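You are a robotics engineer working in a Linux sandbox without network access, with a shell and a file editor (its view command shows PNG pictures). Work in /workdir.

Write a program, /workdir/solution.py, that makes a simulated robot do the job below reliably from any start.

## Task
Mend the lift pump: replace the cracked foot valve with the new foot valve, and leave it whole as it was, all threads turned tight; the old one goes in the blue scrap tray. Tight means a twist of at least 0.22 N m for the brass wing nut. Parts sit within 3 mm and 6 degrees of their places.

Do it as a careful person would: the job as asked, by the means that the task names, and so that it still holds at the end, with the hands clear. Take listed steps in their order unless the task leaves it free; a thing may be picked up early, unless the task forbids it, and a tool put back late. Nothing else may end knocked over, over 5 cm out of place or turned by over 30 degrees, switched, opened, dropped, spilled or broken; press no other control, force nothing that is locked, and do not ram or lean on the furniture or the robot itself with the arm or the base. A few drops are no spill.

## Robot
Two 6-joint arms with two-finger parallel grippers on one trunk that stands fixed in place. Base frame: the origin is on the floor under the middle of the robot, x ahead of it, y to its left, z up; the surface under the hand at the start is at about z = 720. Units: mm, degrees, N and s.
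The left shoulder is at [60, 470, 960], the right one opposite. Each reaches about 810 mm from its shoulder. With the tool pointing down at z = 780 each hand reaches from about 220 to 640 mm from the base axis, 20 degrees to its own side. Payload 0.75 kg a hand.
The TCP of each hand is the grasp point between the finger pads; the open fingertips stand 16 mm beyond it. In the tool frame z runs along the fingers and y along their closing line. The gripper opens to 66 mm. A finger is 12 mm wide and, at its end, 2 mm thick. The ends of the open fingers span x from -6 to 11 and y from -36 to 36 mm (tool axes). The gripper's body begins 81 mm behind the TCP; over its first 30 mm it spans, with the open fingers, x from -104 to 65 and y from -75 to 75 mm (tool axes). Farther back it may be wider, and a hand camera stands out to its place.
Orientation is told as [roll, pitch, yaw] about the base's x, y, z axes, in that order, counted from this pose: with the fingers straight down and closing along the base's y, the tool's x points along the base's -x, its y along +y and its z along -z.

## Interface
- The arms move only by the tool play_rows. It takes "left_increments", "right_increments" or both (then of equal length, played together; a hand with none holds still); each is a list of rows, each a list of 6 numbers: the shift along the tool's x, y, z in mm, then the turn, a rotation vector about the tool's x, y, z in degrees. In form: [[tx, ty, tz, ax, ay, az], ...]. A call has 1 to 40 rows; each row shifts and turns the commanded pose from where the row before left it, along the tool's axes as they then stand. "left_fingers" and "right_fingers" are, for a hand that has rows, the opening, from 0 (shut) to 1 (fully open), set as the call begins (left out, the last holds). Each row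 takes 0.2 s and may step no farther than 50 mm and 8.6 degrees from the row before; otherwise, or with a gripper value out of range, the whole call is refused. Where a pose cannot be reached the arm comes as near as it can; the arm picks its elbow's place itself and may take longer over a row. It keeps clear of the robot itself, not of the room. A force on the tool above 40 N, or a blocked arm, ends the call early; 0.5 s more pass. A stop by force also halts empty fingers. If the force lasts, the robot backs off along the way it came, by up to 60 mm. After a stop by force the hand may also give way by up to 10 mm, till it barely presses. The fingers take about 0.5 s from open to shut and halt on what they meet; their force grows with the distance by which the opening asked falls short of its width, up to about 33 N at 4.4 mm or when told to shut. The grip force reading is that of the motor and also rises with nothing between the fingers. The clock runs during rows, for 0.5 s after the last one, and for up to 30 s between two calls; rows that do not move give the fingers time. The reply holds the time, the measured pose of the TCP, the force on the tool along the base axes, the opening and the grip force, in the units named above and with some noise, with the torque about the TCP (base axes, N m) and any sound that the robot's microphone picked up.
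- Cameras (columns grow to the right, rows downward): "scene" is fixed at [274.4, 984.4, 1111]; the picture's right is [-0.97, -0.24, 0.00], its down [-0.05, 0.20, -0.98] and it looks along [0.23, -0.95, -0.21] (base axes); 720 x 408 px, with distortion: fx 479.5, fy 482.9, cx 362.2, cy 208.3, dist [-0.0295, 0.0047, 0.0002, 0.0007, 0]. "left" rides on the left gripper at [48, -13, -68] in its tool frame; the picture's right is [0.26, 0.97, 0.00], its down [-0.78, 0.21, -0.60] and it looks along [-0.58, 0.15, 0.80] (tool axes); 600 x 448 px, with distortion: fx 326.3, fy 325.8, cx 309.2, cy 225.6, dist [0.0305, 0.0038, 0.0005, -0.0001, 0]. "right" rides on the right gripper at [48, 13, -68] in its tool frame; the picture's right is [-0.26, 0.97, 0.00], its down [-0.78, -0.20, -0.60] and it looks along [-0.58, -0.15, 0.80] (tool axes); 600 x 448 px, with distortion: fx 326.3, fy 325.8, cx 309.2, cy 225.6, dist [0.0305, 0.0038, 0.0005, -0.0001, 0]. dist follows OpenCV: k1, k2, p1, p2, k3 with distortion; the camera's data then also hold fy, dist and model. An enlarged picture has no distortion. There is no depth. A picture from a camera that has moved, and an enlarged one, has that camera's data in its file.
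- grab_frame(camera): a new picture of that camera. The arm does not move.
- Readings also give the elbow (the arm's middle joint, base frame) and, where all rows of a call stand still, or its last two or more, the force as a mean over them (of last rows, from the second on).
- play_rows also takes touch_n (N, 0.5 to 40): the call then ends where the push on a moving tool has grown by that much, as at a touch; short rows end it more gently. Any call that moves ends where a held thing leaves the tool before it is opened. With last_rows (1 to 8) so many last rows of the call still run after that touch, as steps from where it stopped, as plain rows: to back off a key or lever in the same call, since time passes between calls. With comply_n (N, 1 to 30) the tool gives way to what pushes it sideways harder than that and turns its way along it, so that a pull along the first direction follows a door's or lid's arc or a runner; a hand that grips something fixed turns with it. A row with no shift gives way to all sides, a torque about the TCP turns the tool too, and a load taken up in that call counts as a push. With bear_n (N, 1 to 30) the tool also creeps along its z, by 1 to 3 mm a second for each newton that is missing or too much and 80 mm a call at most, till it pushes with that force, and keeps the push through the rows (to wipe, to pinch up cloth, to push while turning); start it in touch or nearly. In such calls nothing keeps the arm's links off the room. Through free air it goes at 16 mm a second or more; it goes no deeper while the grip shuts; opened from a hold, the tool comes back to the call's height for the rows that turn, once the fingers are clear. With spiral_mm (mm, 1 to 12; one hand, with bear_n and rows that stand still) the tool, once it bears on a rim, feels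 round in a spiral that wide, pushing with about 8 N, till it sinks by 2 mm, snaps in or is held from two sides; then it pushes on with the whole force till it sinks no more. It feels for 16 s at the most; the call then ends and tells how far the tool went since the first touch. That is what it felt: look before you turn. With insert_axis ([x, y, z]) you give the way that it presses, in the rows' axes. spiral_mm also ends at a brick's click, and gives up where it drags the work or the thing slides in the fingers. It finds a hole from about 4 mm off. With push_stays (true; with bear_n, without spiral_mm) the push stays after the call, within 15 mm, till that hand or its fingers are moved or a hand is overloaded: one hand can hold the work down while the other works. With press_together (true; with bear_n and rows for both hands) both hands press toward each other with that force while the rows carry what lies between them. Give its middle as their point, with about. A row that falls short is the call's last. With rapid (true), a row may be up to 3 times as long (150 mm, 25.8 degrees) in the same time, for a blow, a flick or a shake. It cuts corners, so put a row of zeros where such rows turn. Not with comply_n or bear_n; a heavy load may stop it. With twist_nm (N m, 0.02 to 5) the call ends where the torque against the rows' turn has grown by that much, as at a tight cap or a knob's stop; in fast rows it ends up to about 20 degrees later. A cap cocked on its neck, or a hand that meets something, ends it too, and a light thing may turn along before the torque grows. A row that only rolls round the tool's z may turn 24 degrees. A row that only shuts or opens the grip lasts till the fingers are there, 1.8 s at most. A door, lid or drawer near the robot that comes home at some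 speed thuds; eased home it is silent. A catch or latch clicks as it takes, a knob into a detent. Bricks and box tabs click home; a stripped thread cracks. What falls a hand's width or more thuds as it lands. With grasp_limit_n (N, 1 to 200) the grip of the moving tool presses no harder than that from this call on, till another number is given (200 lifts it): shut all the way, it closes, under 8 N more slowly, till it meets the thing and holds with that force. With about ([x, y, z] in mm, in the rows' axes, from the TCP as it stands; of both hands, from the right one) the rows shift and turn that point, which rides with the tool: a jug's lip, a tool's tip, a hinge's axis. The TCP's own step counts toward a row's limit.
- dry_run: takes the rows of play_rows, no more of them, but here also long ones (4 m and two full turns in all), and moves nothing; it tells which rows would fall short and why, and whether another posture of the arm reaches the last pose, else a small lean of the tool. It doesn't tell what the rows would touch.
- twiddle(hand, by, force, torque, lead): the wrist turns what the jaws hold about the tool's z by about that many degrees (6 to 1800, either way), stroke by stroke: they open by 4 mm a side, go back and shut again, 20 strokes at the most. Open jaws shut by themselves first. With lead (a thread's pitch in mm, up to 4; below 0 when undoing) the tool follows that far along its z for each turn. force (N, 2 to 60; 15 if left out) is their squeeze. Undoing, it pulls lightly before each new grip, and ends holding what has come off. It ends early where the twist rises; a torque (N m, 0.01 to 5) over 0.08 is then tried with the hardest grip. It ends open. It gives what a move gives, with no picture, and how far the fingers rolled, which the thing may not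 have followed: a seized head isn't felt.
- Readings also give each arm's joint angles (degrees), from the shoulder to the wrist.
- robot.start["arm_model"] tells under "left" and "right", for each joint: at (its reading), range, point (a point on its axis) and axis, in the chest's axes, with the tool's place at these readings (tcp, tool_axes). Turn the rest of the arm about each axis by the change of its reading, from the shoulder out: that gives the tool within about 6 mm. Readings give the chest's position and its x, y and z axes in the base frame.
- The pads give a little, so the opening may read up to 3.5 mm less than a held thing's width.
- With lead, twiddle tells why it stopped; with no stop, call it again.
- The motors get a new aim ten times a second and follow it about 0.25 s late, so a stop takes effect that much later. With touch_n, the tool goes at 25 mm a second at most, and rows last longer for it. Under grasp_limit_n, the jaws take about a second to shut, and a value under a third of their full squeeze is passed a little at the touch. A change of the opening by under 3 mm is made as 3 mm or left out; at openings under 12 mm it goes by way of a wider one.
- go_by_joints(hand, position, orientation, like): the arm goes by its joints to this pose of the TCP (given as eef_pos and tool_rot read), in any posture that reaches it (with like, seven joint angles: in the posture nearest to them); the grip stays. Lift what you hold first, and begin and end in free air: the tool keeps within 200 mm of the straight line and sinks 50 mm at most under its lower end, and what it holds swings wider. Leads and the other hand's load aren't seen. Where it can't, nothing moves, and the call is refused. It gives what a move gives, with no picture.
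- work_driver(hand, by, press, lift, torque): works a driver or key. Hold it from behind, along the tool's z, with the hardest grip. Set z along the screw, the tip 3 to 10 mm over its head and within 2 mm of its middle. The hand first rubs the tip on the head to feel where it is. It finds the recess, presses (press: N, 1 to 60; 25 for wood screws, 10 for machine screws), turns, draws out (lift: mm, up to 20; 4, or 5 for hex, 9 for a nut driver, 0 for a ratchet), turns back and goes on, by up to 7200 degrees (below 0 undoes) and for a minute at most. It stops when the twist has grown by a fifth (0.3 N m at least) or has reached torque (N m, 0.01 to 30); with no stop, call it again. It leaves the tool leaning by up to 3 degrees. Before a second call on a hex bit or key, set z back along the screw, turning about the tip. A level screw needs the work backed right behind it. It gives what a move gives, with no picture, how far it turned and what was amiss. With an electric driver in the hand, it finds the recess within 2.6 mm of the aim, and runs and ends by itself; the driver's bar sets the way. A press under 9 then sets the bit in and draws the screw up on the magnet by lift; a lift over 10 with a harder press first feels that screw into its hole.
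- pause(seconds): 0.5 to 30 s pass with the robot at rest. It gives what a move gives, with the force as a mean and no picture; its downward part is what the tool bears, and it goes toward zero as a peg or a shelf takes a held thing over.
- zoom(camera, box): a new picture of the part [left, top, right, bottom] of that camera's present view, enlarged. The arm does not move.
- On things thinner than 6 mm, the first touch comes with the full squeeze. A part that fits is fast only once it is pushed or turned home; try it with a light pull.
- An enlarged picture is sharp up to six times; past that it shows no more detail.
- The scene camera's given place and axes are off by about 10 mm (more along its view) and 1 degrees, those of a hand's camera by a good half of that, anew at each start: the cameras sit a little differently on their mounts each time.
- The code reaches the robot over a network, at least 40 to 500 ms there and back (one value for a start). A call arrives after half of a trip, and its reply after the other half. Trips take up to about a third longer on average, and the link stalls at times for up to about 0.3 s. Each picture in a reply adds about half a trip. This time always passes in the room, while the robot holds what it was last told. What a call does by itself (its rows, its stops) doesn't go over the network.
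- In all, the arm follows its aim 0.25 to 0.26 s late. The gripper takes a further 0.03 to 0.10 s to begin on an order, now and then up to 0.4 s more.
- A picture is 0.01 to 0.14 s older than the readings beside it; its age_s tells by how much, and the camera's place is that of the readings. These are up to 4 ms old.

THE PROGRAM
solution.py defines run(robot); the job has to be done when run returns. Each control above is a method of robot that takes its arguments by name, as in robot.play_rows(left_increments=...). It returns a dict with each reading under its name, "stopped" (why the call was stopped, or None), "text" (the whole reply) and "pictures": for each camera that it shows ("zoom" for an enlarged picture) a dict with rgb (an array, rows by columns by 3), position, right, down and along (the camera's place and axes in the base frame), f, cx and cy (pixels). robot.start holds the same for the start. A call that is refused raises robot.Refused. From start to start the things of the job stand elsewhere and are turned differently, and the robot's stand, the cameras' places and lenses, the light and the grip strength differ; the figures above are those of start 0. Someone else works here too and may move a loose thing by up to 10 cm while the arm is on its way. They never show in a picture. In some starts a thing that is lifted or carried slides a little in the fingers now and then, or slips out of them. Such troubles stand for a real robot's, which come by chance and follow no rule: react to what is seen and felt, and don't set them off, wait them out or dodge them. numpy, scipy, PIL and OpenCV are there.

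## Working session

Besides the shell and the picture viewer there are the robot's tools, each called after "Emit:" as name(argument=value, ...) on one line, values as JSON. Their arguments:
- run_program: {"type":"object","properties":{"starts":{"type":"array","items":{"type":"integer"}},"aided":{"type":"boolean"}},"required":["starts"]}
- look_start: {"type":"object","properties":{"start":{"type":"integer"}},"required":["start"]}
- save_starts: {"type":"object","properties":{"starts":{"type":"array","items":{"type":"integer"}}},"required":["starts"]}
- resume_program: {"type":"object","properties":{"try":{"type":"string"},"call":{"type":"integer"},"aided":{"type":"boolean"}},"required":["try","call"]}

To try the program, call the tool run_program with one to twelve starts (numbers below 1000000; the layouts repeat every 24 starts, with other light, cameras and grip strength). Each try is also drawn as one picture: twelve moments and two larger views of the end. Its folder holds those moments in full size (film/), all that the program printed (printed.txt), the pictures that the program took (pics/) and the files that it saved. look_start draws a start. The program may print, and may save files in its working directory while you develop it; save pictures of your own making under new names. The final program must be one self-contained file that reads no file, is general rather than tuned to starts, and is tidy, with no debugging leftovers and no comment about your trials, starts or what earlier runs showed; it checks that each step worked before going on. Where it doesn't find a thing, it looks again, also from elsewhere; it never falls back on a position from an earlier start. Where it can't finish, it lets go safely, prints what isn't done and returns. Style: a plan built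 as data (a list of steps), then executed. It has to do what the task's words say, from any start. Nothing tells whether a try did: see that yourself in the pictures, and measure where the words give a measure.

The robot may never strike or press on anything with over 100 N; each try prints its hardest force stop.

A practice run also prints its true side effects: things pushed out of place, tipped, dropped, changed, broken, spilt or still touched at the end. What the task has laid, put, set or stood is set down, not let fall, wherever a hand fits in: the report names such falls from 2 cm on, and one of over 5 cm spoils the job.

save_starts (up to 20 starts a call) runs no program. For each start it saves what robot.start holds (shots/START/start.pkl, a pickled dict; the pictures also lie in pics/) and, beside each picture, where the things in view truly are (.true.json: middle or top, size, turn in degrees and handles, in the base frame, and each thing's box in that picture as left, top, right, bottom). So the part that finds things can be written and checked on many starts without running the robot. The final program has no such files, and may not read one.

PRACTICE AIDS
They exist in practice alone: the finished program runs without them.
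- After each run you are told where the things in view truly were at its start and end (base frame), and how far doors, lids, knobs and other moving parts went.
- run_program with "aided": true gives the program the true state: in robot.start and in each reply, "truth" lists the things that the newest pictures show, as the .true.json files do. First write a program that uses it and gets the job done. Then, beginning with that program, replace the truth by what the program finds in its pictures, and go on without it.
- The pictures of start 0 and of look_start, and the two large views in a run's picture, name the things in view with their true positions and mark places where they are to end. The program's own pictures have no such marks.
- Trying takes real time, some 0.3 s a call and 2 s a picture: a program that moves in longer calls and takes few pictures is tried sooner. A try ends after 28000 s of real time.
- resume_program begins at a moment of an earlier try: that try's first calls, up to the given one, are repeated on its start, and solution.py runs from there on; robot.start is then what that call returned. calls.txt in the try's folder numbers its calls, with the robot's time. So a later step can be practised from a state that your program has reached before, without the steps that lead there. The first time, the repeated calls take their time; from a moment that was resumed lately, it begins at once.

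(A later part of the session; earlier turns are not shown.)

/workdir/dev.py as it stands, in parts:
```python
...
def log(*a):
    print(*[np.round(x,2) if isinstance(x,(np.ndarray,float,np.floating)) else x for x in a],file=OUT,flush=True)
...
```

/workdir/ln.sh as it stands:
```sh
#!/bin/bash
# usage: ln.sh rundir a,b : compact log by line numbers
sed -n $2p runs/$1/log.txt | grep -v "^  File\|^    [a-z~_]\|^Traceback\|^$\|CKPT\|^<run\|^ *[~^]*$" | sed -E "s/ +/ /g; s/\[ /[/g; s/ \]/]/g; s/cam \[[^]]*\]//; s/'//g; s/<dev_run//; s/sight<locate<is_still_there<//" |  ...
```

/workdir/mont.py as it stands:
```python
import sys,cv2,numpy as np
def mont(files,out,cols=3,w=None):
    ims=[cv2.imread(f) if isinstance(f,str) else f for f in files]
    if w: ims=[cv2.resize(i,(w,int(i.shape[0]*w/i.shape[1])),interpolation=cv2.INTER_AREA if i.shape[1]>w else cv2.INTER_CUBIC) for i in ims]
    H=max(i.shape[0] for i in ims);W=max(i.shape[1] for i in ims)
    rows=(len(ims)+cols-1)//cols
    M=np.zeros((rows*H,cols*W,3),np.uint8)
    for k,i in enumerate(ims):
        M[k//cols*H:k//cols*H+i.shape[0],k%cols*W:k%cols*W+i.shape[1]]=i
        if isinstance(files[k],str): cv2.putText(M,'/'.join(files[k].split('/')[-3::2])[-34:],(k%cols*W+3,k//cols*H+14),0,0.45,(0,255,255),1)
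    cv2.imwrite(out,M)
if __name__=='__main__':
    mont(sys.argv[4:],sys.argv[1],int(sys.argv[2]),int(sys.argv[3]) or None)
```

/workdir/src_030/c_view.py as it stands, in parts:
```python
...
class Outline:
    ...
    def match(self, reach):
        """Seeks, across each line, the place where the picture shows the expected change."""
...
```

```bash
cd /workdir && tail -32 runs/033_start5/log.txt | cut -c1-200 | sed -E 's/ +/ /g'; W=170 ./ln.sh 033_start20 $(grep -n "===== 4" runs/033_start20/log.txt | cut -d: -f1),+45
```

```text
[49] LOOK sight<locate<is_still_there<close_in<reach_for ['head', 'base'] cam [-0.1 0.01 0.29 -0.01 -0.02 -0.02] {'plunger': (36, 18), 'head': (122, 99), 'barrel': (4, 4), 'base': (110, 95)} 1.7s
 truth pump plunger [ 1. -1.] z [117. 249.] yaw 0.0 tilt 1
[50] t=98 move<travel<watch tips [-104.11 60.27 171.1 ] yaw -30 q6 -17 lean 0.2 lag [-0.28 0.19 0.52 -0.51 -0.42 0.16] F [ 1 -1 3] Tz -0.11 w 65.9
TROUBLE 4 KeyError('plunger')
Traceback (most recent call last):
 File "solution.py", line 2052, in dev_run
 step(job,*things);break
 ~~~~^^^^^^^^^^^^^
 File "solution.py", line 1576, in lower_plunger
 self.reach_for("plunger", [seat], 0)
 ~~~~~~~~~~~~~~^^^^^^^^^^^^^^^^^^^^^^
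 File "solution.py", line 1367, in reach_for
 self.close_in(name, lambda: self.upright_grasp(name, destinations, rise))
 ~~~~~~~~~~~~~^^^^^^^^^^^^^^^^^^^^^^^^^^^^^^^^^^^^^^^^^^^^^^^^^^^^^^^^^^^^
 File "solution.py", line 1345, in close_in
 if is_still_there(5):
 ~~~~~~~~~~~~~~^^^
 File "solution.py", line 1333, in is_still_there
 self.locate(name)
 ~~~~~~~~~~~^^^^^^
 File "solution.py", line 1210, in locate
 self.find(name)
 ~~~~~~~~~^^^^^^
 File "solution.py", line 1185, in find
 hints = [hint for hint in self.bench.hints(name, shot, place, 330) if hint[0] < 170]
 ~~~~~~~~~~~~~~~~^^^^^^^^^^^^^^^^^^^^^^^^
 File "solution.py", line 1028, in hints
 camera, marks, places = self.arm.calibration.camera(shot[1]), MARKS.get(name) or MARKS[kind_of(name)], []
 ~~~~~^^^^^^^^^^^^^^^
KeyError: 'plunger'

CKPT fail4_0 call 51
===== 4 push the plunger down real 91
[36] t=72 move<travel<close_in tips [2.55 -4.13 278.05] yaw -60 q6 -37 lean 0.5  F [-10 4 -4] Tz 0.09 w 34.2
[37] LOOK close_in<reach_for [plunger, head, base]  {plunger: (39, 26), head: (102, 91), barrel: (7, 7), base: (108, 101)} 1.1s
 plunger [0.18 0.03 119.32 0.] tilt 0 [0.1 0.05]
 truth pump plunger [1. 0.] z [116. 248.] yaw 0.0 tilt 1
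[38] t=76 settle<adjust<close_in tips [3.91 -1.76 255.01] yaw -60 q6 -37 lean 0.2  F [0 -1 3] Tz 0.1 w 34.2
[39] t=78 settle<adjust<close_in tips [1.13 -2. 253.94] yaw -60 q6 -37 lean 0.3  F [2 -1 3] Tz 0.11 w 34.2
[40] LOOK close_in<reach_for [plunger, head, base]  {plunger: (32, 23), head: (119, 98), barrel: (11, 11), base: (127, 113)} 1.4s
 plunger [0.17 0.13 89.57 0.] tilt 0 [0.05 0.03]
 truth pump plunger [1. 0.] z [116. 248.] yaw 0.0 tilt 1
[41] t=82 move<travel<close_in tips [2.56 -0.71 248.43] yaw -60 q6 -37 lean 0.4  F [3 -1 3] Tz -0.1 w 34.2
[42] LOOK close_in<reach_for [plunger, head, base]  {plunger: (28, 22), head: (119, 101), barrel: (11, 11), base: (134, 115)} 1.4s
 plunger [0.36 -0.07 83.89 -0.] tilt 0 [0.13 -0.05]
 truth pump plunger [1. 0.] z [116. 248.] yaw 0.0 tilt 1
[43] t=87 settle<adjust<close_in tips [2.88 -1.76 219.86] yaw -60 q6 -37 lean 0.4  F [-1 1 2] Tz 0.02 w 34.2
[44] LOOK close_in<reach_for [plunger, head, base]  {plunger: (37, 24), head: (129, 115), barrel: (13, 11), base: (138, 122)} 1.6s
 plunger [0.14 0.03 78.72 0.] tilt 0 [0.05 0.01]
 truth pump plunger [1. 0.] z [116. 248.] yaw 0.0 tilt 1
[45] t=90 move<travel<close_in tips [3.77 -2.41 242.35] yaw -60 q6 -37 lean 0.4  F [1 0 -3] Tz 0.02 w 34.2
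[46] t=92 move<travel<close_in tips [2.19 -3.49 240.07] yaw -60 q6 -37 lean 0.2  F [10 -6 1] Tz 0.06 w 34.2
[47] LOOK close_in<reach_for [plunger, head, base]  {plunger: (26, 16), head: (131, 110), barrel: (10, 8), base: (126, 110)} 1.4s
 plunger [0.17 0.02 82.37 0.] tilt 0 [0.07 0.02]
 truth pump plunger [1. 0.] z [116. 248.] yaw 0.0 tilt 1
[48] t=96 settle<adjust<close_in tips [0.89 -1.87 216.64] yaw -60 q6 -37 lean 0.3  F [-2 0 2] Tz 0.08 w 34.2
[49] LOOK close_in<reach_for [plunger, head, barrel, base]  {plunger: (71, 40), head: (125, 113), barrel: (18, 17), base: (143, 126)} 1.4s
 plunger [0.16 -0. 112.41 0.] tilt 0 [0.12 0.09]
 truth pump plunger [1. 0.] z [116. 248.] yaw 0.0 tilt 1
[50] t=100 move<travel<close_in tips [1.8 -2.2 276.08] yaw -60 q6 -37 lean 0.2  F [0 -1 -4] Tz -0.02 w 34.2
[51] t=102 move<travel<close_in tips [1.78 -3.36 275.04] yaw -60 q6 -37 lean 0.4  F [8 -4 2] Tz -0.01 w 34.2
[52] LOOK close_in<reach_for [plunger, head, base]  {plunger: (37, 25), head: (109, 97), barrel: (7, 7), base: (115, 106)} 1.1s
 plunger [0.26 0.04 113.33 0.] tilt 0 [0.11 0.04]
 truth pump plunger [1. 0.] z [116. 248.] yaw 0.0 tilt 1
[53] t=106 settle<adjust<close_in tips [2.03 -3.71 248.21] yaw -60 q6 -37 lean 0.3  F [0 -1 3] Tz 0.11 w 34.2
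[54] LOOK close_in<reach_for [plunger, head, base]  {plunger: (31, 22), head: (126, 106), barrel: (8, 8), base: (122, 109)} 1.4s
 plunger [0.09 0.14 88.95 0.] tilt 0 [0.05 0.08]
 truth pump plunger [1. 0.] z [116. 248.] yaw 0.0 tilt 1
[55] t=109 move<travel<close_in tips [2.17 -2.75 250.81] yaw -60 q6 -37 lean 0.2  F [9 -6 1] Tz 0.11 w 34.2
[56] LOOK close_in<reach_for [plunger, head, base]  {plunger: (30, 20), head: (118, 99), barrel: (9, 8), base: (120, 108)} 1.4s
 plunger [0.24 0.05 90.6 0.] tilt 0 [0.08 0.01]
 truth pump plunger [1. 0.] z [116. 248.] yaw 0.0 tilt 1
[57] t=114 settle<adjust<close_in tips [1.45 -3.72 226.41] yaw -60 q6 -37 lean 0.4  F [1 -1 4] Tz 0.13 w 34.2
[58] LOOK close_in<reach_for [plunger, head, base]  {plunger: (35, 25), head: (130, 113), barrel: (11, 11), base: (141, 126)} 1.6s
 plunger [0.09 0.07 80.76 0.] tilt 0 [0.05 0.05]
 truth pump plunger [1. 0.] z [116. 248.] yaw 0.0 tilt 1
[59] t=117 move<travel<close_in tips [-1.18 0.91 241.8] yaw -60 q6 -37 lean 0.7  F [3 -1 -3] Tz -0.13 w 34.2
[60] LOOK close_in<reach_for [plunger, head, barrel, base]  {plunger: (64, 35), head: (118, 104), barrel: (18, 17), base: (141, 125)} 1.5s
```

```bash
cd /workdir && ls runs/033_start20/f00[34]*; python mont.py v/m.png 3 500 runs/033_start20/f0037_plunger.jpg runs/033_start20/f0040_plunger.jpg runs/033_start5/f0049_plunger.jpg; W=170 ./ln.sh 033_start20 $(grep -n "===== 3" runs/033_start20/log.txt | cut -d: -f1),+22 | grep -v "LOOK\|truth\|^ knob"
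```

```text
runs/033_start20/f0035_knob.jpg
runs/033_start20/f0037_plunger.jpg
runs/033_start20/f0040_plunger.jpg
runs/033_start20/f0042_plunger.jpg
runs/033_start20/f0044_plunger.jpg
runs/033_start20/f0047_plunger.jpg
runs/033_start20/f0049_plunger.jpg
===== 3 pull the knob off real 37
[18] t=38 move<travel<close_in tips [2.06 -1.72 239.02] yaw -60 q6 -37 lean 0.2  F [-10 4 -2] Tz 0.1 w 59.8
[20] t=42 settle<adjust<close_in tips [2.08 -2.15 216.03] yaw -60 q6 -37 lean 0.4  F [0 -1 4] Tz 0.14 w 59.8
[22] t=44 feel<close_in<reach_for tips [1.9 -2.52 192.91] yaw -60 q6 -37 lean 0.1  F [0 -1 3] Tz 0.03 w 59.8
[23] t=46 grip<shut_on<reach_for<pull_off tips [1.91 -2.45 192.4] yaw -60 q6 -37 lean 0.1  F [1 0 4] Tz 0.02 w 34.2
[24] t=49 feel<pull_off<take_off tips [1.9 -2.51 251.68] yaw -60 q6 -37 lean 0.3  F [-2 0 -12] Tz 0.0 w 34.2
 [25] play_rows: heard: pop
[25] t=51 bear<pull_off<take_off tips [5.76 -5.49 271.26] yaw -60 q6 -37 lean 2.8  F [2 0 -4] Tz -0.06 w 34.2
[26] t=52 move<pull_off<take_off tips [2.1 -1.99 283.68] yaw -60 q6 -37 lean 0.1  F [-10 4 -4] Tz -0.07 w 34.2
[28] t=58 move<travel<set_down tips [-59.01 176.72 54.89] yaw -35 q6 -35 lean 1.5  F [0 1 3] Tz -0.08 w 34.2
[30] t=60 move<set_down<park tips [-58.64 177.71 28.04] yaw -35 q6 -35 lean 1.8  F [-1 0 2] Tz -0.05 w 34.2
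```

View /workdir/v/m.png

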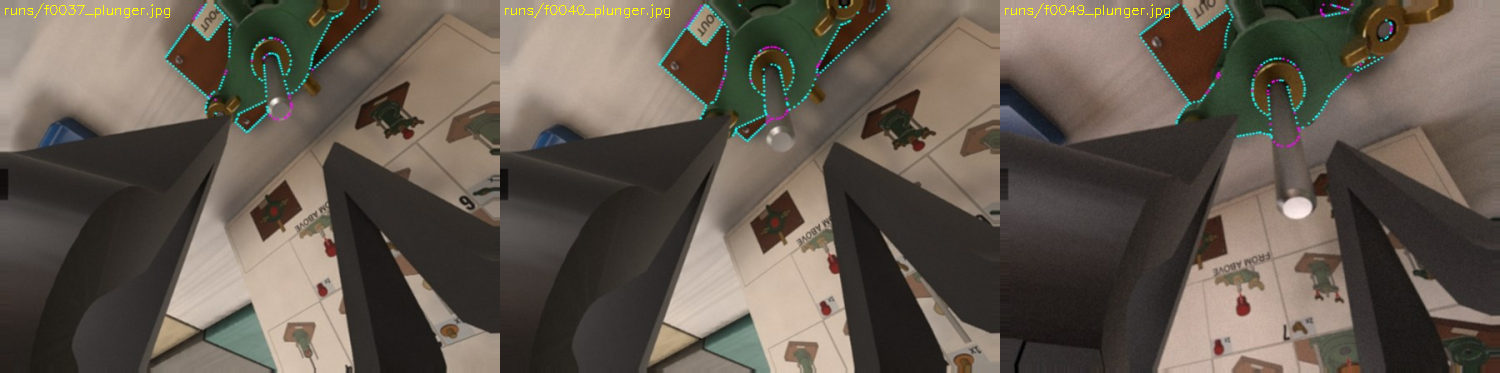

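```bash
cd /workdir && n=$(grep -n "===== 10" runs/033_start79/log.txt | cut -d: -f1); m=$(grep -n "TROUBLE 10" runs/033_start79/log.txt | head -1 | cut -d: -f1); W=165 ./ln.sh 033_start79 $((n-14)),$n;  W=165 ./ln.sh 033_start79 $n,$m | grep -v "LOOK\|pump plunger" | tail -n +28 | head -75
```

```text
 new valve [0.12 -0.03 52.66 70.58] tilt 1 [-0.25 -0.59] hold [5.79 -0.09 28.13] [-7.33 -0.32]
 truth new foot valve [0. 0.] z [51. 76.] yaw -27.0 tilt 2
[462] t=931 feel<insert<fit_in tips [1.95 4.26 51.02] yaw 74 q6 -2 lean 8.3  F [1 2 3] Tz 0.09 w 20.5
[463] t=933 bear<insert<fit_in<seat_new_valve tips [1.92 2.25 49.61] yaw 74 q6 -3 lean 7.7  F [-7 -5 6] Tz 0.05 w 20.5
[464] LOOK check_hold<insert<fit_in<seat_new_valve [new valve, base]  {new valve: (119, 102), base: (743, 545)} 0.2s
 new valve [1.12 -1.38 36.43 70.62] tilt 0 [-0.45 -0.1] hold [5.65 -0.23 28.43] [-7.4 -0.1]
 truth new foot valve [1.41 -1.41] z [36. 60.] yaw -27.0 tilt 1
[465] t=935 bear<relax<back_off<fit_in tips [1.52 2.81 50.22] yaw 74 q6 -3 lean 7.7  F [6 3 -1] Tz 0.1 w 20.5
[466] t=937 grip<back_off<fit_in<seat_new_valve tips [1.38 2.22 50.19] yaw 74 q6 -3 lean 7.5  F [-4 -2 0] Tz 0.02 w 32.5
[467] t=939 move<back_off<fit_in tips [1.77 2.08 77.56] yaw 74 q6 -3 lean 6.8  F [0 0 -5] Tz 0.08 w 32.5
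[468] LOOK sight<seat_new_valve<run [new valve, base]  {new valve: (145, 126), base: (748, 534)} 0.1s
 new valve [0.46 -1.34 35.57 0.06] tilt 0 [0.04 0.08]
 truth new foot valve [0. -1.41] z [36. 59.] yaw -27.0 tilt 0
===== 10 put the barrel back with its head and plunger real 1153
[484] t=972 move<seat_barrel tips [-2.26 6.04 175.43] yaw 90 q6 14 lean 6.0  F [-8 -3 -2] Tz -0.09 w 55.9
 barrel [-2.81 6.58 85.22 -0.78] tilt 2 [0.6 -1.98] hold [8.82 -0.73 106.11] [-4.04 0.04]
 head [-2.43 3.03 184.75 0.28] tilt 2 [0.4 -1.79]
 truth pump barrel [-173.24 -204.35] z [0. 100.] yaw 5.0 tilt 0
 truth pump head [-1.41 2.83] z [182. 211.] yaw 0.0 tilt 2
[486] t=976 settle<adjust<line_up tips [-1.95 4.84 161.47] yaw 90 q6 14 lean 4.9  F [-17 -11 -4] Tz 0.11 w 55.9
[487] t=978 settle<adjust<line_up tips [-0.39 3.32 160.95] yaw 89 q6 14 lean 4.7  F [-8 -4 -1] Tz 0.09 w 55.9
[488] t=981 settle<adjust<line_up tips [-0.57 2.19 158.28] yaw 89 q6 14 lean 4.3  F [-13 -8 -2] Tz 0.05 w 55.9
 barrel [0.29 0.59 67.93 -0.5] tilt 0 [0.08 -0.45] hold [8.56 -1. 106.08] [-3.89 0.18]
 head [-0.27 -0.34 167.53 0.1] tilt 0 [-0.08 -0.23]
 truth pump barrel [-173.24 -204.35] z [0. 100.] yaw 5.0 tilt 0
 truth pump head [0. 0.] z [167. 192.] yaw 0.0 tilt 0
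[490] t=984 feel<thread_head<seat_barrel tips [0.54 1.57 147.54] yaw 89 q6 14 lean 4.4  F [1 1 2] Tz 0.12 w 55.9
 head [0.69 -0.91 156.82 -0.02] tilt 0 [-0.13 -0.16]
 truth pump head [0.71 -0.71] z [156. 180.] yaw 0.0 tilt 0
[492] t=986 feel<seat_barrel tips [-0.46 1.8 143.55] yaw 90 q6 14 lean 4.1  F [-15 -10 -3] Tz -0.1 w 55.9
[493] t=988 feel<insert<seat_barrel tips [-0.4 1.76 132.19] yaw 90 q6 14 lean 4.3  F [2 1 2] Tz -0.13 w 55.9
[494] t=990 bear<insert<seat_barrel tips [0.04 2.17 123.86] yaw 90 q6 14 lean 4.3  F [8 5 5] Tz -0.05 w 55.9
 barrel [1.33 9.94 33.97 -0.3] tilt 6 [-0.28 -5.57] hold [-0.52 -0.62 106.05] [1.33 -0.07]
 head [0.09 0.18 133.09 0.33] tilt 5 [-0.32 -5.31]
 truth pump barrel [-173.24 -204.35] z [0. 100.] yaw 5.0 tilt 0
 truth pump head [0.71 -0.71] z [126. 163.] yaw 0.0 tilt 5
[496] t=993 feel<seat_barrel tips [-0.35 2.34 142.71] yaw 90 q6 14 lean 3.5  F [21 11 -2] Tz 0.02 w 55.6
[497] t=995 feel<insert<seat_barrel tips [-0.19 1.78 130.65] yaw 90 q6 13 lean 3.5  F [1 -1 2] Tz 0.12 w 55.6
[498] t=996 bear<insert<seat_barrel tips [0.37 1.02 119.22] yaw 89 q6 13 lean 3.2  F [3 1 1] Tz -0.07 w 55.6
 barrel [3.4 -1.51 29.27 -0.91] tilt 2 [-1.5 0.38] hold [7.02 -0.85 105.79] [-3.26 0.06]
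 head [0.06 -0.95 128.83 -0.07] tilt 2 [-1.55 0.7]
 truth pump barrel [-173.24 -204.35] z [0. 100.] yaw 5.0 tilt 0
 truth pump head [-0.71 -0.71] z [127. 154.] yaw 0.0 tilt 2
[500] t=1000 feel<seat_barrel tips [0.23 1.64 134.95] yaw 90 q6 14 lean 3.1  F [2 2 -12] Tz -0.33 w 55.6
[501] t=1001 feel<insert<seat_barrel tips [0.09 1.48 129.25] yaw 90 q6 14 lean 3.3  F [-14 -8 -2] Tz -0.08 w 55.6
[502] t=1003 bear<insert<seat_barrel tips [-0.16 0.75 117.74] yaw 90 q6 14 lean 3.1  F [11 8 3] Tz -0.01 w 55.6
 barrel [0.79 -0.94 28.02 -0.69] tilt 0 [-0.12 -0.02] hold [6.49 -0.98 105.51] [-3.1 0.16]
 head [-0.08 -1.09 127.64 0.01] tilt 0 [-0.16 0.3]
 truth pump barrel [-173.24 -204.35] z [0. 100.] yaw 5.0 tilt 0
 truth pump head [0. -1.41] z [127. 151.] yaw 0.0 tilt 0
[504] t=1006 feel<seat_barrel tips [-0.06 1.19 136.89] yaw 90 q6 15 lean 3.0  F [5 3 -8] Tz -0.15 w 55.6
[505] t=1008 feel<insert<seat_barrel tips [-0.32 1.13 130.71] yaw 90 q6 15 lean 3.3  F [2 1 2] Tz 0.02 w 55.6
[506] t=1010 bear<insert<seat_barrel tips [-0.15 0.25 118.47] yaw 90 q6 15 lean 3.0  F [12 8 4] Tz 0.06 w 55.6
 barrel [0.68 -0.95 29.07 -0.42] tilt 0 [-0.11 -0.01] hold [5.87 -1.3 105.31] [-2.95 0.37]
 head [-0.13 -1.1 128.69 0.02] tilt 0 [-0.16 0.29]
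 truth pump barrel [-173.24 -204.35] z [0. 100.] yaw 5.0 tilt 0
 truth pump head [0. -1.41] z [128. 152.] yaw 0.0 tilt 0
TROUBLE 10 Trouble(the barrel does not go into its seat)
```

```bash
cd /workdir && n=$(grep -n "===== 10" runs/033_start79/log.txt | cut -d: -f1); W=200 ./ln.sh 033_start79 $((n+10)),$((n+44)) | grep -v "pump plunger"; echo; for d in runs/030_start{15,22,23,27,55,7} runs/033_start{7,31,55,24}; do echo $d; grep -A400 "===== 7\|===== 10" $d/log.txt | grep "LOOK check_hold<\(lift_out\|pick_up<seat_barrel\|seat_barrel\)\|grip<shut_on<reach_for<lift_out\|move<pick_up<seat_barrel" | sed -E "s/ +/ /g; s/cam \[[^]]*\]//; s/'//g; s/lag.*Tz [^ ]*//; s/<[a-z_]*run//g; s/\[barrel[^]]*\]//" | cut -c1-150; done 2>/dev/null | head -50
```

```text
 barrel [-148.74 -203.81 0. 5.44] tilt 0 [0. 0.]
 truth pump barrel [-171.83 -204.35] z [0. 100.] yaw 5.0 tilt 0
 truth pump head [-147.79 -202.94] z [100. 124.] yaw 6.0 tilt 0
[474] t=954 feel<close_in<reach_for tips [-148.75 -199.05 85.] yaw 95 q6 5 lean 5.9  F [-1 2 3] Tz -0.04 w 65.5
[475] t=955 touch_up<close_in<reach_for<pick_up tips [-148.39 -202.29 83.13] yaw 95 q6 5 lean 5.5  F [2 3 1] Tz -0.03 w 65.5
[476] t=956 touch_up<close_in<reach_for<pick_up tips [-149.01 -203.1 83.62] yaw 96 q6 6 lean 5.4  F [4 6 -3] Tz -0.04 w 65.5
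[477] t=957 touch_up<close_in<reach_for<pick_up tips [-149.53 -202.09 83.73] yaw 96 q6 6 lean 5.7  F [0 0 -4] Tz -0.02 w 65.5
[478] t=959 grip<shut_on<reach_for<pick_up tips [-148.57 -202.72 83.99] yaw 95 q6 5 lean 5.4  F [2 1 1] Tz 0.07 w 55.4
[479] t=961 move<pick_up<seat_barrel tips [-148.5 -202.44 113.16] yaw 95 q6 5 lean 5.3  F [0 2 -12] Tz 0.0 w 55.4
[480] LOOK check_hold<pick_up<seat_barrel<run [barrel, head, base]  {barrel: (115, 100), head: (275, 228), plunger: (47, 34), base: (118, 96)} 0.2s
 barrel [-147.78 -205.01 29.7 4.97] tilt 0 [0.1 0.03] hold [10.25 -0.56 99.03] [-5.36 -0.02]
 head [-148.09 -205.05 129.46 5.99] tilt 0 [-0.14 0.16]
 truth pump barrel [-169.71 -205.06] z [29. 129.] yaw 5.0 tilt 0
 truth pump head [-146.37 -202.94] z [129. 153.] yaw 6.0 tilt 0
[481] t=965 move<travel<seat_barrel tips [-103.87 2.75 169.16] yaw 90 q6 5 lean 5.9  F [-14 -12 -4] Tz 0.14 w 55.9
[482] LOOK check_hold<seat_barrel<run [base]  {barrel: (101, 3), head: (251, 48), plunger: (58, 0), base: (263, 225)} 0.4s
 truth pump barrel [-173.24 -204.35] z [0. 100.] yaw 5.0 tilt 0
 truth pump head [-102.53 0.71] z [177. 205.] yaw 1.0 tilt 2
[483] LOOK check_hold<seat_barrel<run [barrel, head, base]  {barrel: (102, 0), head: (233, 197), plunger: (53, 0), base: (265, 225)} 1.5s
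 barrel [-103.53 3.28 78.95 -0.27] tilt 2 [0.47 -1.51] hold [9.1 -0.55 106.15] [-4.2 -0.01]
 head [-103.24 0.59 178.51 0.77] tilt 1 [0.25 -1.36]
 truth pump barrel [-173.24 -204.35] z [0. 100.] yaw 5.0 tilt 0
 truth pump head [-102.53 0.71] z [177. 205.] yaw 1.0 tilt 2
[484] t=972 move<seat_barrel tips [-2.26 6.04 175.43] yaw 90 q6 14 lean 6.0  F [-8 -3 -2] Tz -0.09 w 55.9
[485] LOOK check_hold<line_up<thread_head<seat_barrel [barrel, head, base]  {barrel: (100, 3), head: (263, 226), plunger: (56, 1), base: (64, 54)} 0.4s
 barrel [-2.81 6.58 85.22 -0.78] tilt 2 [0.6 -1.98] hold [8.82 -0.73 106.11] [-4.04 0.04]
 head [-2.43 3.03 184.75 0.28] tilt 2 [0.4 -1.79]
 truth pump barrel [-173.24 -204.35] z [0. 100.] yaw 5.0 tilt 0
 truth pump head [-1.41 2.83] z [182. 211.] yaw 0.0 tilt 2
[486] t=976 settle<adjust<line_up tips [-1.95 4.84 161.47] yaw 90 q6 14 lean 4.9  F [-17 -11 -4] Tz 0.11 w 55.9
[487] t=978 settle<adjust<line_up tips [-0.39 3.32 160.95] yaw 89 q6 14 lean 4.7  F [-8 -4 -1] Tz 0.09 w 55.9
[488] t=981 settle<adjust<line_up tips [-0.57 2.19 158.28] yaw 89 q6 14 lean 4.3  F [-13 -8 -2] Tz 0.05 w 55.9
[489] LOOK check_hold<line_up<thread_head<seat_barrel [barrel, head, base]  {barrel: (95, 3), head: (262, 224), plunger: (57, 1), base: (84, 69)} 0.3s

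runs/030_start15
[262] t=433 grip<shut_on<reach_for<lift_out tips [ -0.23 2.64 125.34] yaw 90 q6 113 lean 0.4  w 55.4
[264] LOOK check_hold<lift_out<take_off   {barrel: (52, 52), head: (275, 258), plunger: (60, 50), base: (61, 59)} 0.3s
[326] t=550 move<pick_up<seat_barrel tips [-159.09 252.44 114.7 ] yaw -54 q6 -62 lean 0.1  w 55.4
[327] LOOK check_hold<pick_up<seat_barrel   {barrel: (101, 80), head: (274, 198), plunger: (57, 33), base: (221, 194)} 0.2s
[329] LOOK check_hold<seat_barrel   {barrel: (102, 83), head: (266, 211), plunger: (60, 31), base: (213, 184)} 0.2s
runs/030_start22
[262] t=456 grip<shut_on<reach_for<lift_out tips [ 0.96 2.28 125.53] yaw 90 q6 112 lean 0.3  w 55.4
[264] LOOK check_hold<lift_out<take_off   {barrel: (47, 44), head: (263, 232), plunger: (56, 55), base: (55, 51)} 0.3s
[325] t=571 move<pick_up<seat_barrel tips [-164.49 261.62 116.69] yaw 127 q6 117 lean 0.5  w 55.4
[326] LOOK check_hold<pick_up<seat_barrel   {barrel: (48, 46), head: (282, 242), plunger: (54, 53), base: (0, 0)} 0.2s
[328] LOOK check_hold<seat_barrel   {barrel: (49, 47), head: (281, 250), plunger: (53, 53), base: (190, 174)} 0.2s
runs/030_start23
[266] t=491 grip<shut_on<reach_for<lift_out tips [ 0.46 2.46 125.33] yaw 90 q6 111 lean 0.4  w 55.4
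[268] LOOK check_hold<lift_out<take_off   {barrel: (35, 35), head: (271, 234), plunger: (60, 58), base: (45, 44)} 0.3s
[339] t=637 move<pick_up<seat_barrel tips [-163.28 256.4 116.76] yaw 126 q6 115 lean 0.3  w 55.4
[340] LOOK check_hold<pick_up<seat_barrel   {barrel: (55, 46), head: (275, 238), plunger: (58, 54), base: (0, 0)} 0.3s
[342] LOOK check_hold<seat_barrel   {barrel: (53, 50), head: (275, 234), plunger: (60, 59), base: (186, 168)} 0.2s
runs/030_start27
[261] t=448 grip<shut_on<reach_for<lift_out tips [ -0.27 1.13 125.64] yaw 90 q6 116 lean 0.7  w 55.4
[263] LOOK check_hold<lift_out<take_off   {barrel: (58, 53), head: (277, 234), plunger: (36, 28), base: (75, 73)} 0.3s
[325] t=566 move<pick_up<seat_barrel tips [ -4.1 298.66 114.1 ] yaw 135 q6 121 lean 0.2  w 55.4
[326] LOOK check_hold<pick_up<seat_barrel   {barrel: (77, 53), head: (288, 239), plunger: (38, 26), base: (0, 0)} 0.2s
[328] LOOK check_hold<seat_barrel   {barrel: (75, 58), head: (286, 221), plunger: (38, 25), base: (284, 240)} 0.2s
runs/030_start55
[342] t=694 grip<shut_on<reach_for<lift_out tips [ -0.17 2.45 123.36] yaw 90 q6 15 lean 5.9  w 55.4
[344] LOOK check_hold<lift_out<take_off   {barrel: (90, 80), head: (283, 245), plunger: (37, 15), base: (99, 89)} 0.3s
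[346] LOOK check_hold<lift_out<take_off   {barrel: (90, 79), head: (279, 233), plunger: (35, 14), base: (102, 91)} 0.3s
[348] LOOK check_hold<lift_out<take_off   {barrel: (89, 78), head: (279, 231), plunger: (36, 15), base: (108, 99)} 0.3s
[424] t=838 move<pick_up<seat_barrel tips [-150.2 -198.13 114.16] yaw 105 q6 18 lean 5.9  w 55.4
[425] LOOK check_hold<pick_up<seat_barrel   {barrel: (124, 96), head: (272, 233), plunger: (40, 36), base: (81, 80)} 0.2s
[427] LOOK check_hold<seat_barrel   {barrel: (123, 97), head: (258, 218), plunger: (39, 26), base: (193, 184)} 0.3s
runs/030_start7
[407] t=936 grip<shut_on<reach_for<lift_out tips [ 0.74 2.01 124.95] yaw 90 q6 15 lean 5.9  w 55.6
[409] LOOK check_hold<lift_out<take_off   {barrel: (100, 98), head: (259, 217), plunger: (51, 26), base: (100, 97)} 0.4s
[494] t=1106 move<pick_up<seat_barrel tips [-179.41 -197.76 112.82] yaw 100 q6 6 lean 5.7  w 55.6
[495] LOOK check_hold<pick_up<seat_barrel   {barrel: (117, 106), head: (264, 230), plunger: (52, 46), base: (76, 74)} 0.2s
[497] LOOK check_hold<seat_barrel   {barrel: (116, 98), head: (245, 209), plunger: (53, 41), base: (226, 202)} 0.3s
runs/033_start7
[411] t=884 grip<shut_on<reach_for<lift_out tips [ 0.28 3.06 124.4 ] yaw 89 q6 15 lean 6.2  w 55.6
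[417] LOOK check_hold<lift_out<take_off   {barrel: (99, 95), head: (261, 232), plunger: (50, 16), base: (105, 100)} 0.3s
[500] t=1067 move<pick_up<seat_barrel tips [-178.17 -204.09 112.63] yaw 94 q6 -1 lean 5.7  w 55.6
[501] LOOK check_hold<pick_up<seat_barrel   {barrel: (117, 108), head: (267, 226), plunger: (50, 37), base: (105, 94)} 0.3s
[503] LOOK check_hold<seat_barrel   {barrel: (117, 101), head: (245, 206), plunger: (51, 35), base: (227, 208)} 0.3s
runs/033_start31
[406] t=739 grip<shut_on<reach_for<lift_out tips [ 0.57 2.88 125.98] yaw 90 q6 15 lean 6.1  w 55.8
[409] LOOK check_hold<lift_out<take_off   {barrel: (101, 98), head: (281, 218), plunger: (58, 25), base: (84, 83)} 0.3s
[490] t=876 move<pick_up<seat_barrel tips [-177.08 -200.75 114.4 ] yaw 101 q6 6 lean 6.0  w 55.8
[491] LOOK check_hold<pick_up<seat_barrel   {barrel: (118, 99), head: (282, 230), plunger: (50, 49), base: (74, 74)} 0.2s
[493] LOOK check_hold<seat_barrel   {barrel: (120, 96), head: (248, 190), plunger: (51, 32), base: (280, 246)} 0.3s
```

```bash
cd /workdir && cat > z4.py <<'EOF'
import re,glob,sys,numpy as np
for f in sorted(glob.glob('runs/0[23]*/log.txt')):
    if f<'runs/'+sys.argv[1]: continue
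    last={};out=[];step='';nb=0
    for l in open(f):
        if l.startswith('====='): step=l.split()[1]
        if 'grip<' in l: last={}
        m=re.match(r'\s+([a-z ]+) \[(.*?)\] tilt.*hold \[(.*?)\] \[(.*?)\]',l)
        if m:
            h=np.array((m[3]+' '+m[4]).split(),float);n=m[1];nb+=n=='barrel' and n not in last
            if n in last and (abs(h-last[n])[2]>1.8 or abs(h-last[n])[3]>5): out.append(f'{step}:{n.split()[-1]} dz{(h-last[n])[2]:.1f} dx{(h-last[n])[0]:.1f} t{(h-last[n])[3]:.0f} @z{float(m[2].split()[2]):.0f}')
            last[n]=h
    if out or nb: print(f.split('/')[1],nb,'; '.join(out))
EOF
python z4.py 025
```

```text
025_start2 2 
026_start1 2 
026_start10 2 
026_start11 2 
026_start12 2 
026_start13 2 9:barrel dz2.9 dx-0.4 t0 @z75
026_start14 2 
026_start3 2 
026_start4 2 5:nut dz4.2 dx-0.0 t-0 @z37
026_start5 2 
026_start6 2 
026_start8 2 
026_start9 2 16:knob dz2.9 dx0.1 t-0 @z211
028_start2 2 
029_start3 2 7:barrel dz3.2 dx-0.3 t0 @z33; 10:barrel dz3.0 dx-0.0 t0 @z76
029_start31 7 7:barrel dz5.1 dx-1.0 t1 @z34; 9:valve dz6.4 dx0.9 t-0 @z59
029_start55 2 8:valve dz3.2 dx0.6 t-1 @z36
030_start15 2 
030_start16 0 3:knob dz2.6 dx-1.0 t-4 @z33
030_start22 2 
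030_start23 2 7:barrel dz2.5 dx-0.6 t0 @z34; 9:valve dz5.7 dx0.7 t-0 @z48
030_start27 2 
030_start55 2 8:valve dz6.7 dx0.7 t0 @z33; 10:barrel dz3.2 dx0.7 t-0 @z77
030_start7 2 
033_start23 1 7:barrel dz2.1 dx-0.1 t0 @z36; 8:valve dz2.9 dx1.5 t-2 @z28
033_start24 2 
033_start31 2 10:barrel dz3.7 dx1.4 t-0 @z66
033_start55 2 8:valve dz3.2 dx0.3 t-0 @z39; 10:barrel dz4.3 dx1.5 t-0 @z72
033_start7 2 
033_start79 2 10:barrel dz7.1 dx-1.2 t1 @z79; 10:barrel dz-0.0 dx-9.1 t5 @z34; 10:barrel dz-1.4 dx11.1 t-6 @z39
```

```bash
cd /workdir && for d in 026_start13 029_start3 029_start31 030_start23 030_start55 033_start31 033_start55 033_start79; do echo -n "$d: "; awk '/^\[[0-9]+\] t=/{w=$NF} /^ +barrel .*hold/{s=$0; sub(/.*hold \[/,"",s); sub(/\].*/,"",s); split(s,a," "); printf "%.1f(%s) ", a[3]-16, w}' runs/$d/log.txt | cut -c1-200; echo; done
```

```text
026_start13: 83.9(55.4) 84.0(55.4) 85.6(55.4) 88.6(55.4) 88.9(55.4) 89.0(55.4) 88.7(55.2) 

029_start3: 85.3(55.5) 88.5(55.5) 83.8(55.5) 86.8(55.5) 86.8(55.5) 86.8(55.5) 86.7(55.5) 86.8(55.5) 86.7(55.5) 

029_start31: 84.8(55.8) 89.8(55.8) 85.0(55.8) 85.0(55.8) 85.2(55.8) 85.1(55.8) 85.1(55.8) 85.1(55.8) 84.7(55.8) 85.2(55.1) 85.2(55.1) 85.2(55.1) 85.2(55.1) 85.1(55.1) 84.9(55.1) 85.2(55.1) 85.1(55.1) 85.1(55.1) 85

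030_start23: 85.0(55.4) 87.5(55.4) 86.3(55.4) 86.3(55.4) 86.3(55.4) 86.3(55.4) 86.2(55.4) 

030_start55: 82.4(55.4) 82.4(55.4) 82.4(55.4) 82.5(55.4) 84.8(55.4) 84.8(55.4) 87.9(55.7) 88.1(55.7) 88.2(55.7) 87.9(55.4) 

033_start31: 85.0(55.8) 84.4(55.8) 84.5(55.8) 84.8(55.8) 84.8(55.8) 88.5(55.8) 89.7(55.8) 89.8(55.8) 

033_start55: 85.0(55.4) 85.1(55.4) 83.4(55.4) 83.4(55.4) 87.6(55.4) 87.7(55.4) 87.1(55.2) 87.1(55.2) 87.4(55.2) 87.3(55.2) 

033_start79: 83.3(55.4) 83.3(55.4) 83.0(55.4) 90.2(55.9) 90.1(55.9) 90.1(55.9) 90.0(55.9) 89.8(55.6) 89.5(55.6) 89.3(55.6) 88.0(55.6) 87.7(55.6) 88.0(55.6) 88.0(55.6) 88.6(55.6) 88.9(55.4) 89.0(55.4) 88.9(55.4) 88
```

```bash
cd /workdir && m=$(grep -n "TROUBLE 10" runs/033_start23/log.txt | head -1 | cut -d: -f1); W=170 ./ln.sh 033_start23 $m,$((m+32)); echo; m=$(grep -n "TROUBLE 7" runs/033_start20/log.txt | head -1 | cut -d: -f1); W=170 ./ln.sh 033_start20 $((m+10)),$((m+62)) | grep -v truth; echo;  grep -A14 "TROUBLE 8" runs/033_start21/log.txt | head -16 | grep File
```

```text
TROUBLE 10 Slip(dev drop)
[345] t=630 bear<relax<back_off<recover tips [-12.1 0.64 92.75] yaw -81 q6 -59 lean 0.7  F [6 -3 -1] Tz -0.01 w 65.9
[346] t=632 grip<back_off<recover tips [-11.63 0.41 92.75] yaw -81 q6 -59 lean 0.8  F [7 -2 -2] Tz -0.04 w 33.1
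[347] t=634 move<back_off<recover tips [-10.63 -0.02 122.35] yaw -81 q6 -59 lean 0.8  F [0 0 -5] Tz 0.02 w 33.1
[348] LOOK spot<sight<locate<recover [new valve, base]  {new valve: (16, 15), base: (444, 356)} 1.6s
 new valve [-7.07 -2.65 22.73 174.2] tilt 133 [-41.56 4.25]
 truth new foot valve [-1. 0.] z [36. 59.] yaw 179.0 tilt 0
 truth cracked foot valve [-71. -307.] z [4. 27.] yaw -14.0 tilt 0
[349] LOOK sight<locate<park<step [base]  {new valve: (15, 14), base: (446, 358)} 0.2s
 truth new foot valve [-1. 0.] z [36. 59.] yaw 179.0 tilt 0
 truth cracked foot valve [-71. -307.] z [4. 27.] yaw -14.0 tilt 0
[350] t=639 move<travel<watch tips [-68.34 101.92 171.89] yaw -60 q6 -48 lean 0.5  F [1 -1 2] Tz -0.09 w 65.9
[351] LOOK spot<find<locate<park [new valve, base]  {new valve: (29, 24), base: (508, 407)} 1.1s
 new valve [-3. 1.78 42.96 0.34] tilt 180 [-0.13 0.48]
 truth new foot valve [-1. 0.] z [36. 59.] yaw 179.0 tilt 0
 truth cracked foot valve [-71. -307.] z [4. 27.] yaw -14.0 tilt 0
STOOD new valve
 truth new foot valve [-1. 0.] z [36. 59.] yaw 179.0 tilt 0
 truth cracked foot valve [-71. -307.] z [4. 27.] yaw -14.0 tilt 0
===== 11 drop new valve 2 1 75 0 real 809
TROUBLE 11 Cramped(the hand has no room at the new valve)

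[274] t=489 bear<relax<back_off<recover tips [-0.37 47.35 173.41] yaw 109 q6 125 lean 0.2  F [0 -1 -2] Tz 0.01 w 66.1
[275] t=490 grip<back_off<recover tips [-0.14 47.23 173.41] yaw 109 q6 125 lean 0.2  F [3 -2 -1] Tz -0.02 w 49.0
[276] t=492 move<back_off<recover tips [-0.2 47.48 209.54] yaw 109 q6 125 lean 0.1  F [0 0 -4] Tz -0.04 w 49.0
[277] LOOK sight<locate<recover<run [head, barrel, base]  {left nut: (80, 8), head: (95, 79), barrel: (37, 37), base: (96, 83)} 0.9s
[278] t=497 move<travel<watch tips [-59.07 -59.08 170.06] yaw 60 q6 93 lean 0.3  F [0 0 3] Tz 0.15 w 66.1
[279] LOOK spot<find<locate<recover [base]  {left nut: (11, 7), base: (383, 329)} 4.3s
[279] LOOK spot<find<locate<recover [left nut, base]  {left nut: (58, 31), base: (373, 329)} 6.4s
 left nut [1.53 46.09 159.14 21.18] tilt 45 [15.57 -37.32]
[280] LOOK sight<locate<park<step [head, barrel, base]  {left nut: (55, 6), head: (118, 100), barrel: (61, 61), base: (374, 333)} 1.0s
[281] t=512 move<travel<watch tips [-102.28 -11.26 172.32] yaw 30 q6 62 lean 0.4  F [5 -5 -1] Tz 0.11 w 66.1
[282] LOOK spot<find<locate<park [base]  {left nut: (39, 13), base: (318, 280)} 6.0s
[282] LOOK spot<find<locate<park [base]  {left nut: (31, 13), base: (318, 281)} 5.9s
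[282] LOOK spot<find<locate<park [left nut, base]  {left nut: (76, 58), base: (311, 281)} 6.4s
 left nut [3.14 46.11 158.91 15.94] tilt 47 [10.65 -40.23]
STOOD left nut
===== 8 drop left nut -2 50 187 0 real 719
[284] t=541 move<travel<close_in tips [4.41 40.98 206.19] yaw -75 q6 -45 lean 46.8  F [-10 7 -1] Tz 0.06 w 49.0
[285] LOOK close_in<reach_for [head, base]  {left nut: (76, 8), head: (182, 161), barrel: (0, 0), base: (103, 92)} 1.2s
[287] t=553 move<travel<watch tips [-26.72 96. 168.78] yaw -60 q6 -49 lean 0.1  F [1 0 3] Tz 0.0 w 66.1
[288] LOOK spot<find<locate<is_still_there [base]  {left nut: (0, 0), base: (209, 175)} 4.6s
[288] LOOK spot<find<locate<is_still_there [left nut, base]  {left nut: (62, 53), base: (205, 174)} 6.7s
 left nut [2.16 44.51 158.94 21.29] tilt 43 [8.26 -38.46]
[290] t=575 move<travel<close_in tips [3.49 39.36 208.58] yaw -73 q6 -41 lean 43.6  F [-10 7 0] Tz 0.04 w 49.0
[291] LOOK close_in<reach_for [head, base]  {left nut: (78, 10), head: (155, 139), barrel: (0, 0), base: (98, 88)} 1.2s
[293] t=586 move<travel<watch tips [-101.99 105.12 171.1] yaw -29 q6 -17 lean 0.1  F [1 0 3] Tz -0.07 w 66.1
[294] LOOK spot<find<locate<is_still_there [left nut, base]  {left nut: (58, 44), base: (240, 194)} 5.2s
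 left nut [1.97 45.23 159.11 21.75] tilt 47 [12.75 -39.95]
[296] t=602 move<travel<close_in tips [4. 40.2 209.09] yaw -70 q6 -42 lean 46.8  F [-11 6 -1] Tz 0.05 w 49.0
[297] LOOK close_in<reach_for [head, base]  {left nut: (79, 8), head: (154, 128), barrel: (0, 0), base: (109, 99)} 1.3s
[299] t=615 move<travel<watch tips [-103.57 106.05 169.37] yaw -30 q6 -18 lean 0.2  F [0 -1 4] Tz 0.04 w 66.1
[300] LOOK spot<find<locate<is_still_there [left nut, base]  {left nut: (60, 55), base: (250, 195)} 5.1s
 left nut [2.46 45.31 159.12 22.12] tilt 47 [11.62 -40.61]
[302] t=631 move<travel<close_in tips [3.92 40. 209.22] yaw -72 q6 -41 lean 47.6  F [-10 6 0] Tz 0.04 w 49.0
[303] LOOK close_in<reach_for [head, base]  {left nut: (76, 6), head: (156, 141), barrel: (0, 0), base: (99, 80)} 1.2s

  File "solution.py", line 2052, in dev_run
  File "solution.py", line 2066, in step
  File "solution.py", line 1396, in pick_up
  File "solution.py", line 1367, in reach_for
  File "solution.py", line 1347, in close_in
```

```bash
cd /workdir && for s in 31 55; do m=$(grep -n "TROUBLE 12" runs/033_start$s/log.txt | head -1 | cut -d: -f1); W=140 ./ln.sh 033_start$s $((m-12)),$((m+28)) | grep -v "LOOK\|^Trouble"; echo; done;  grep -h "=====" runs/033_start7/log.txt | awk '{printf "%s:%s ", $2, $NF}'; for s in 7 31 55 79; do echo; grep -c "touch_up" runs/033_start$s/log.txt;  grep -c "roll<turn" runs/033_start$s/log.txt; done
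```

```text
 truth brass wing nut [0. 52.33] z [154. 179.] yaw -162.0 tilt 0
[677] t=1256 settle<adjust<close_in tips [-0.79 53.83 179.12] yaw 107 q6 31 lean 18.4  F [-17 -10 -2] Tz 0.04 w 34.0
[678] t=1258 feel<close_in<grip_nut tips [-1.6 51.81 153.41] yaw 107 q6 31 lean 16.9  F [-11 -6 1] Tz 0.09 w 34.0
[679] t=1259 touch_up<close_in<grip_nut<run_down tips [-1.02 54.29 158.09] yaw 107 q6 31 lean 17.5  F [-3 -2 -1] Tz 0.08 w 34.0
[680] t=1260 grip<shut_on<grip_nut<run_down tips [-0.55 55.09 157.39] yaw 107 q6 31 lean 18.0  F [-6 -3 0] Tz 0.13 w 19.0
[681] t=1262 bear<turn<run_down tips [-0.47 54.89 157.36] yaw 107 q6 31 lean 18.3  F [1 0 5] Tz 0.07 w 19.0
 [682] play_rows: stopped in row 8 (right hand): the torque grew by the amount asked; the commanded pose is now the measured one
[682] t=1264 roll<turn<run_down tips [0.34 53.17 155.85] yaw -32 q6 -108 lean 17.6  F [9 6 2] Tz -0.61 w 19.0 stopped in row 8 (right hand):
[683] t=1266 bear<relax<back_off<grip_nut tips [-0.1 52.59 156.73] yaw -31 q6 -107 lean 19.1  F [27 18 0] Tz -0.29 w 19.4
[684] t=1268 grip<back_off<grip_nut<run_down tips [-1.16 54.27 159.08] yaw -31 q6 -107 lean 19.5  F [7 4 2] Tz -0.03 w 34.3
[685] t=1269 move<back_off<grip_nut tips [-2.41 49.18 197.8] yaw -30 q6 -106 lean 20.4  F [0 0 -4] Tz -0.06 w 34.3
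[686] t=1277 move<travel<close_in tips [-2.66 51.87 222.65] yaw 150 q6 74 lean 22.0  F [16 11 2] Tz -0.06 w 34.3
TROUBLE 12 Trouble(the arm did not get to where it was sent)
[688] t=1278 bear<relax<back_off<recover tips [-2.84 52.28 245.85] yaw 150 q6 74 lean 24.6  F [18 12 3] Tz -0.01 w 34.3
[689] t=1280 grip<back_off<recover tips [-2.85 52.22 245.87] yaw 150 q6 74 lean 24.6  F [19 13 4] Tz 0.03 w 34.3
[690] t=1281 move<back_off<recover tips [-4.1 49.46 309.89] yaw 149 q6 74 lean 29.5  F [4 2 -2] Tz -0.06 w 34.3
TROUBLE 12 Trouble(the arm did not get to where it was sent)

[544] t=1047 touch_up<close_in<grip_nut<run_down tips [-6.12 51.03 161.92] yaw -145 q6 136 lean 16.9  F [-12 -7 3] Tz 0.0 w 33.8
[545] t=1048 touch_up<close_in<grip_nut<run_down tips [-6.12 51.18 162.02] yaw -145 q6 136 lean 17.0  F [0 2 7] Tz -0.02 w 34.0
[546] t=1049 touch_up<close_in<grip_nut<run_down tips [-6.12 51.03 161.92] yaw -145 q6 136 lean 16.9  F [-10 -4 3] Tz 0.05 w 33.8
[547] t=1050 touch_up<close_in<grip_nut<run_down tips [-6.06 50.99 161.9] yaw -145 q6 136 lean 16.9  F [5 4 7] Tz 0.05 w 33.8
[548] t=1052 touch_up<close_in<grip_nut<run_down tips [-6.27 51.78 160.96] yaw -145 q6 136 lean 17.2  F [12 10 10] Tz 0.06 w 33.6
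[549] t=1053 touch_up<close_in<grip_nut<run_down tips [-7.15 50.38 160.69] yaw -145 q6 136 lean 16.8  F [-8 -3 2] Tz -0.07 w 33.1
[550] t=1054 grip<shut_on<grip_nut<run_down tips [-6.98 48.09 158.58] yaw -145 q6 136 lean 16.0  F [-11 -5 2] Tz 0.07 w 18.9
[551] t=1055 bear<turn<run_down tips [-14.66 43.32 152.54] yaw -144 q6 136 lean 14.7  F [-6 -2 6] Tz -0.03 w 3.0
 [552] play_rows: stopped in row 3 (right hand): the torque grew by the amount asked; the commanded pose is now the measured one
[552] t=1057 roll<turn<run_down tips [-21.09 51.36 153.62] yaw 180 q6 100 lean 16.4  F [2 0 -1] Tz 0.03 w 5.1 stopped in row 3 (right hand):
 [553] play_rows: stops so far: 1, the hardest at 40 N | stopped in row 6 (right hand): the force on the tool passed its limit at 40 N (the 
[553] t=1059 move<travel<close_in tips [-20.55 50.55 153.59] yaw 180 q6 100 lean 16.4  F [2 2 -2] Tz 0.08 w 5.3 stopped in row 6 (right hand
TROUBLE 12 Trouble(the arm was stopped: stopped in row 6 (right hand): the force on the tool passed its limit at 40 N (the readings are from
[555] t=1060 bear<relax<back_off<recover tips [-20.43 51.21 153.46] yaw 180 q6 100 lean 17.4  F [19 14 1] Tz 0.22 w 5.3
[556] t=1062 grip<back_off<recover tips [-24.11 52.5 153.76] yaw -180 q6 100 lean 17.6  F [4 3 0] Tz 0.01 w 34.3
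[557] t=1064 move<back_off<recover tips [-22.64 49.76 188.34] yaw 180 q6 100 lean 18.1  F [0 -1 -6] Tz 0.11 w 34.3

0:6 1:37 2:42 3:51 4:116 5:210 6:760 7:1026 8:1114 9:1172 10:1259 11:1402 12:1484 13:1971 14:2067 15:2314 16:2827 17:2865 18:2929 19:2956 20:2966 
115
109

98
93

103
57

45
27
```

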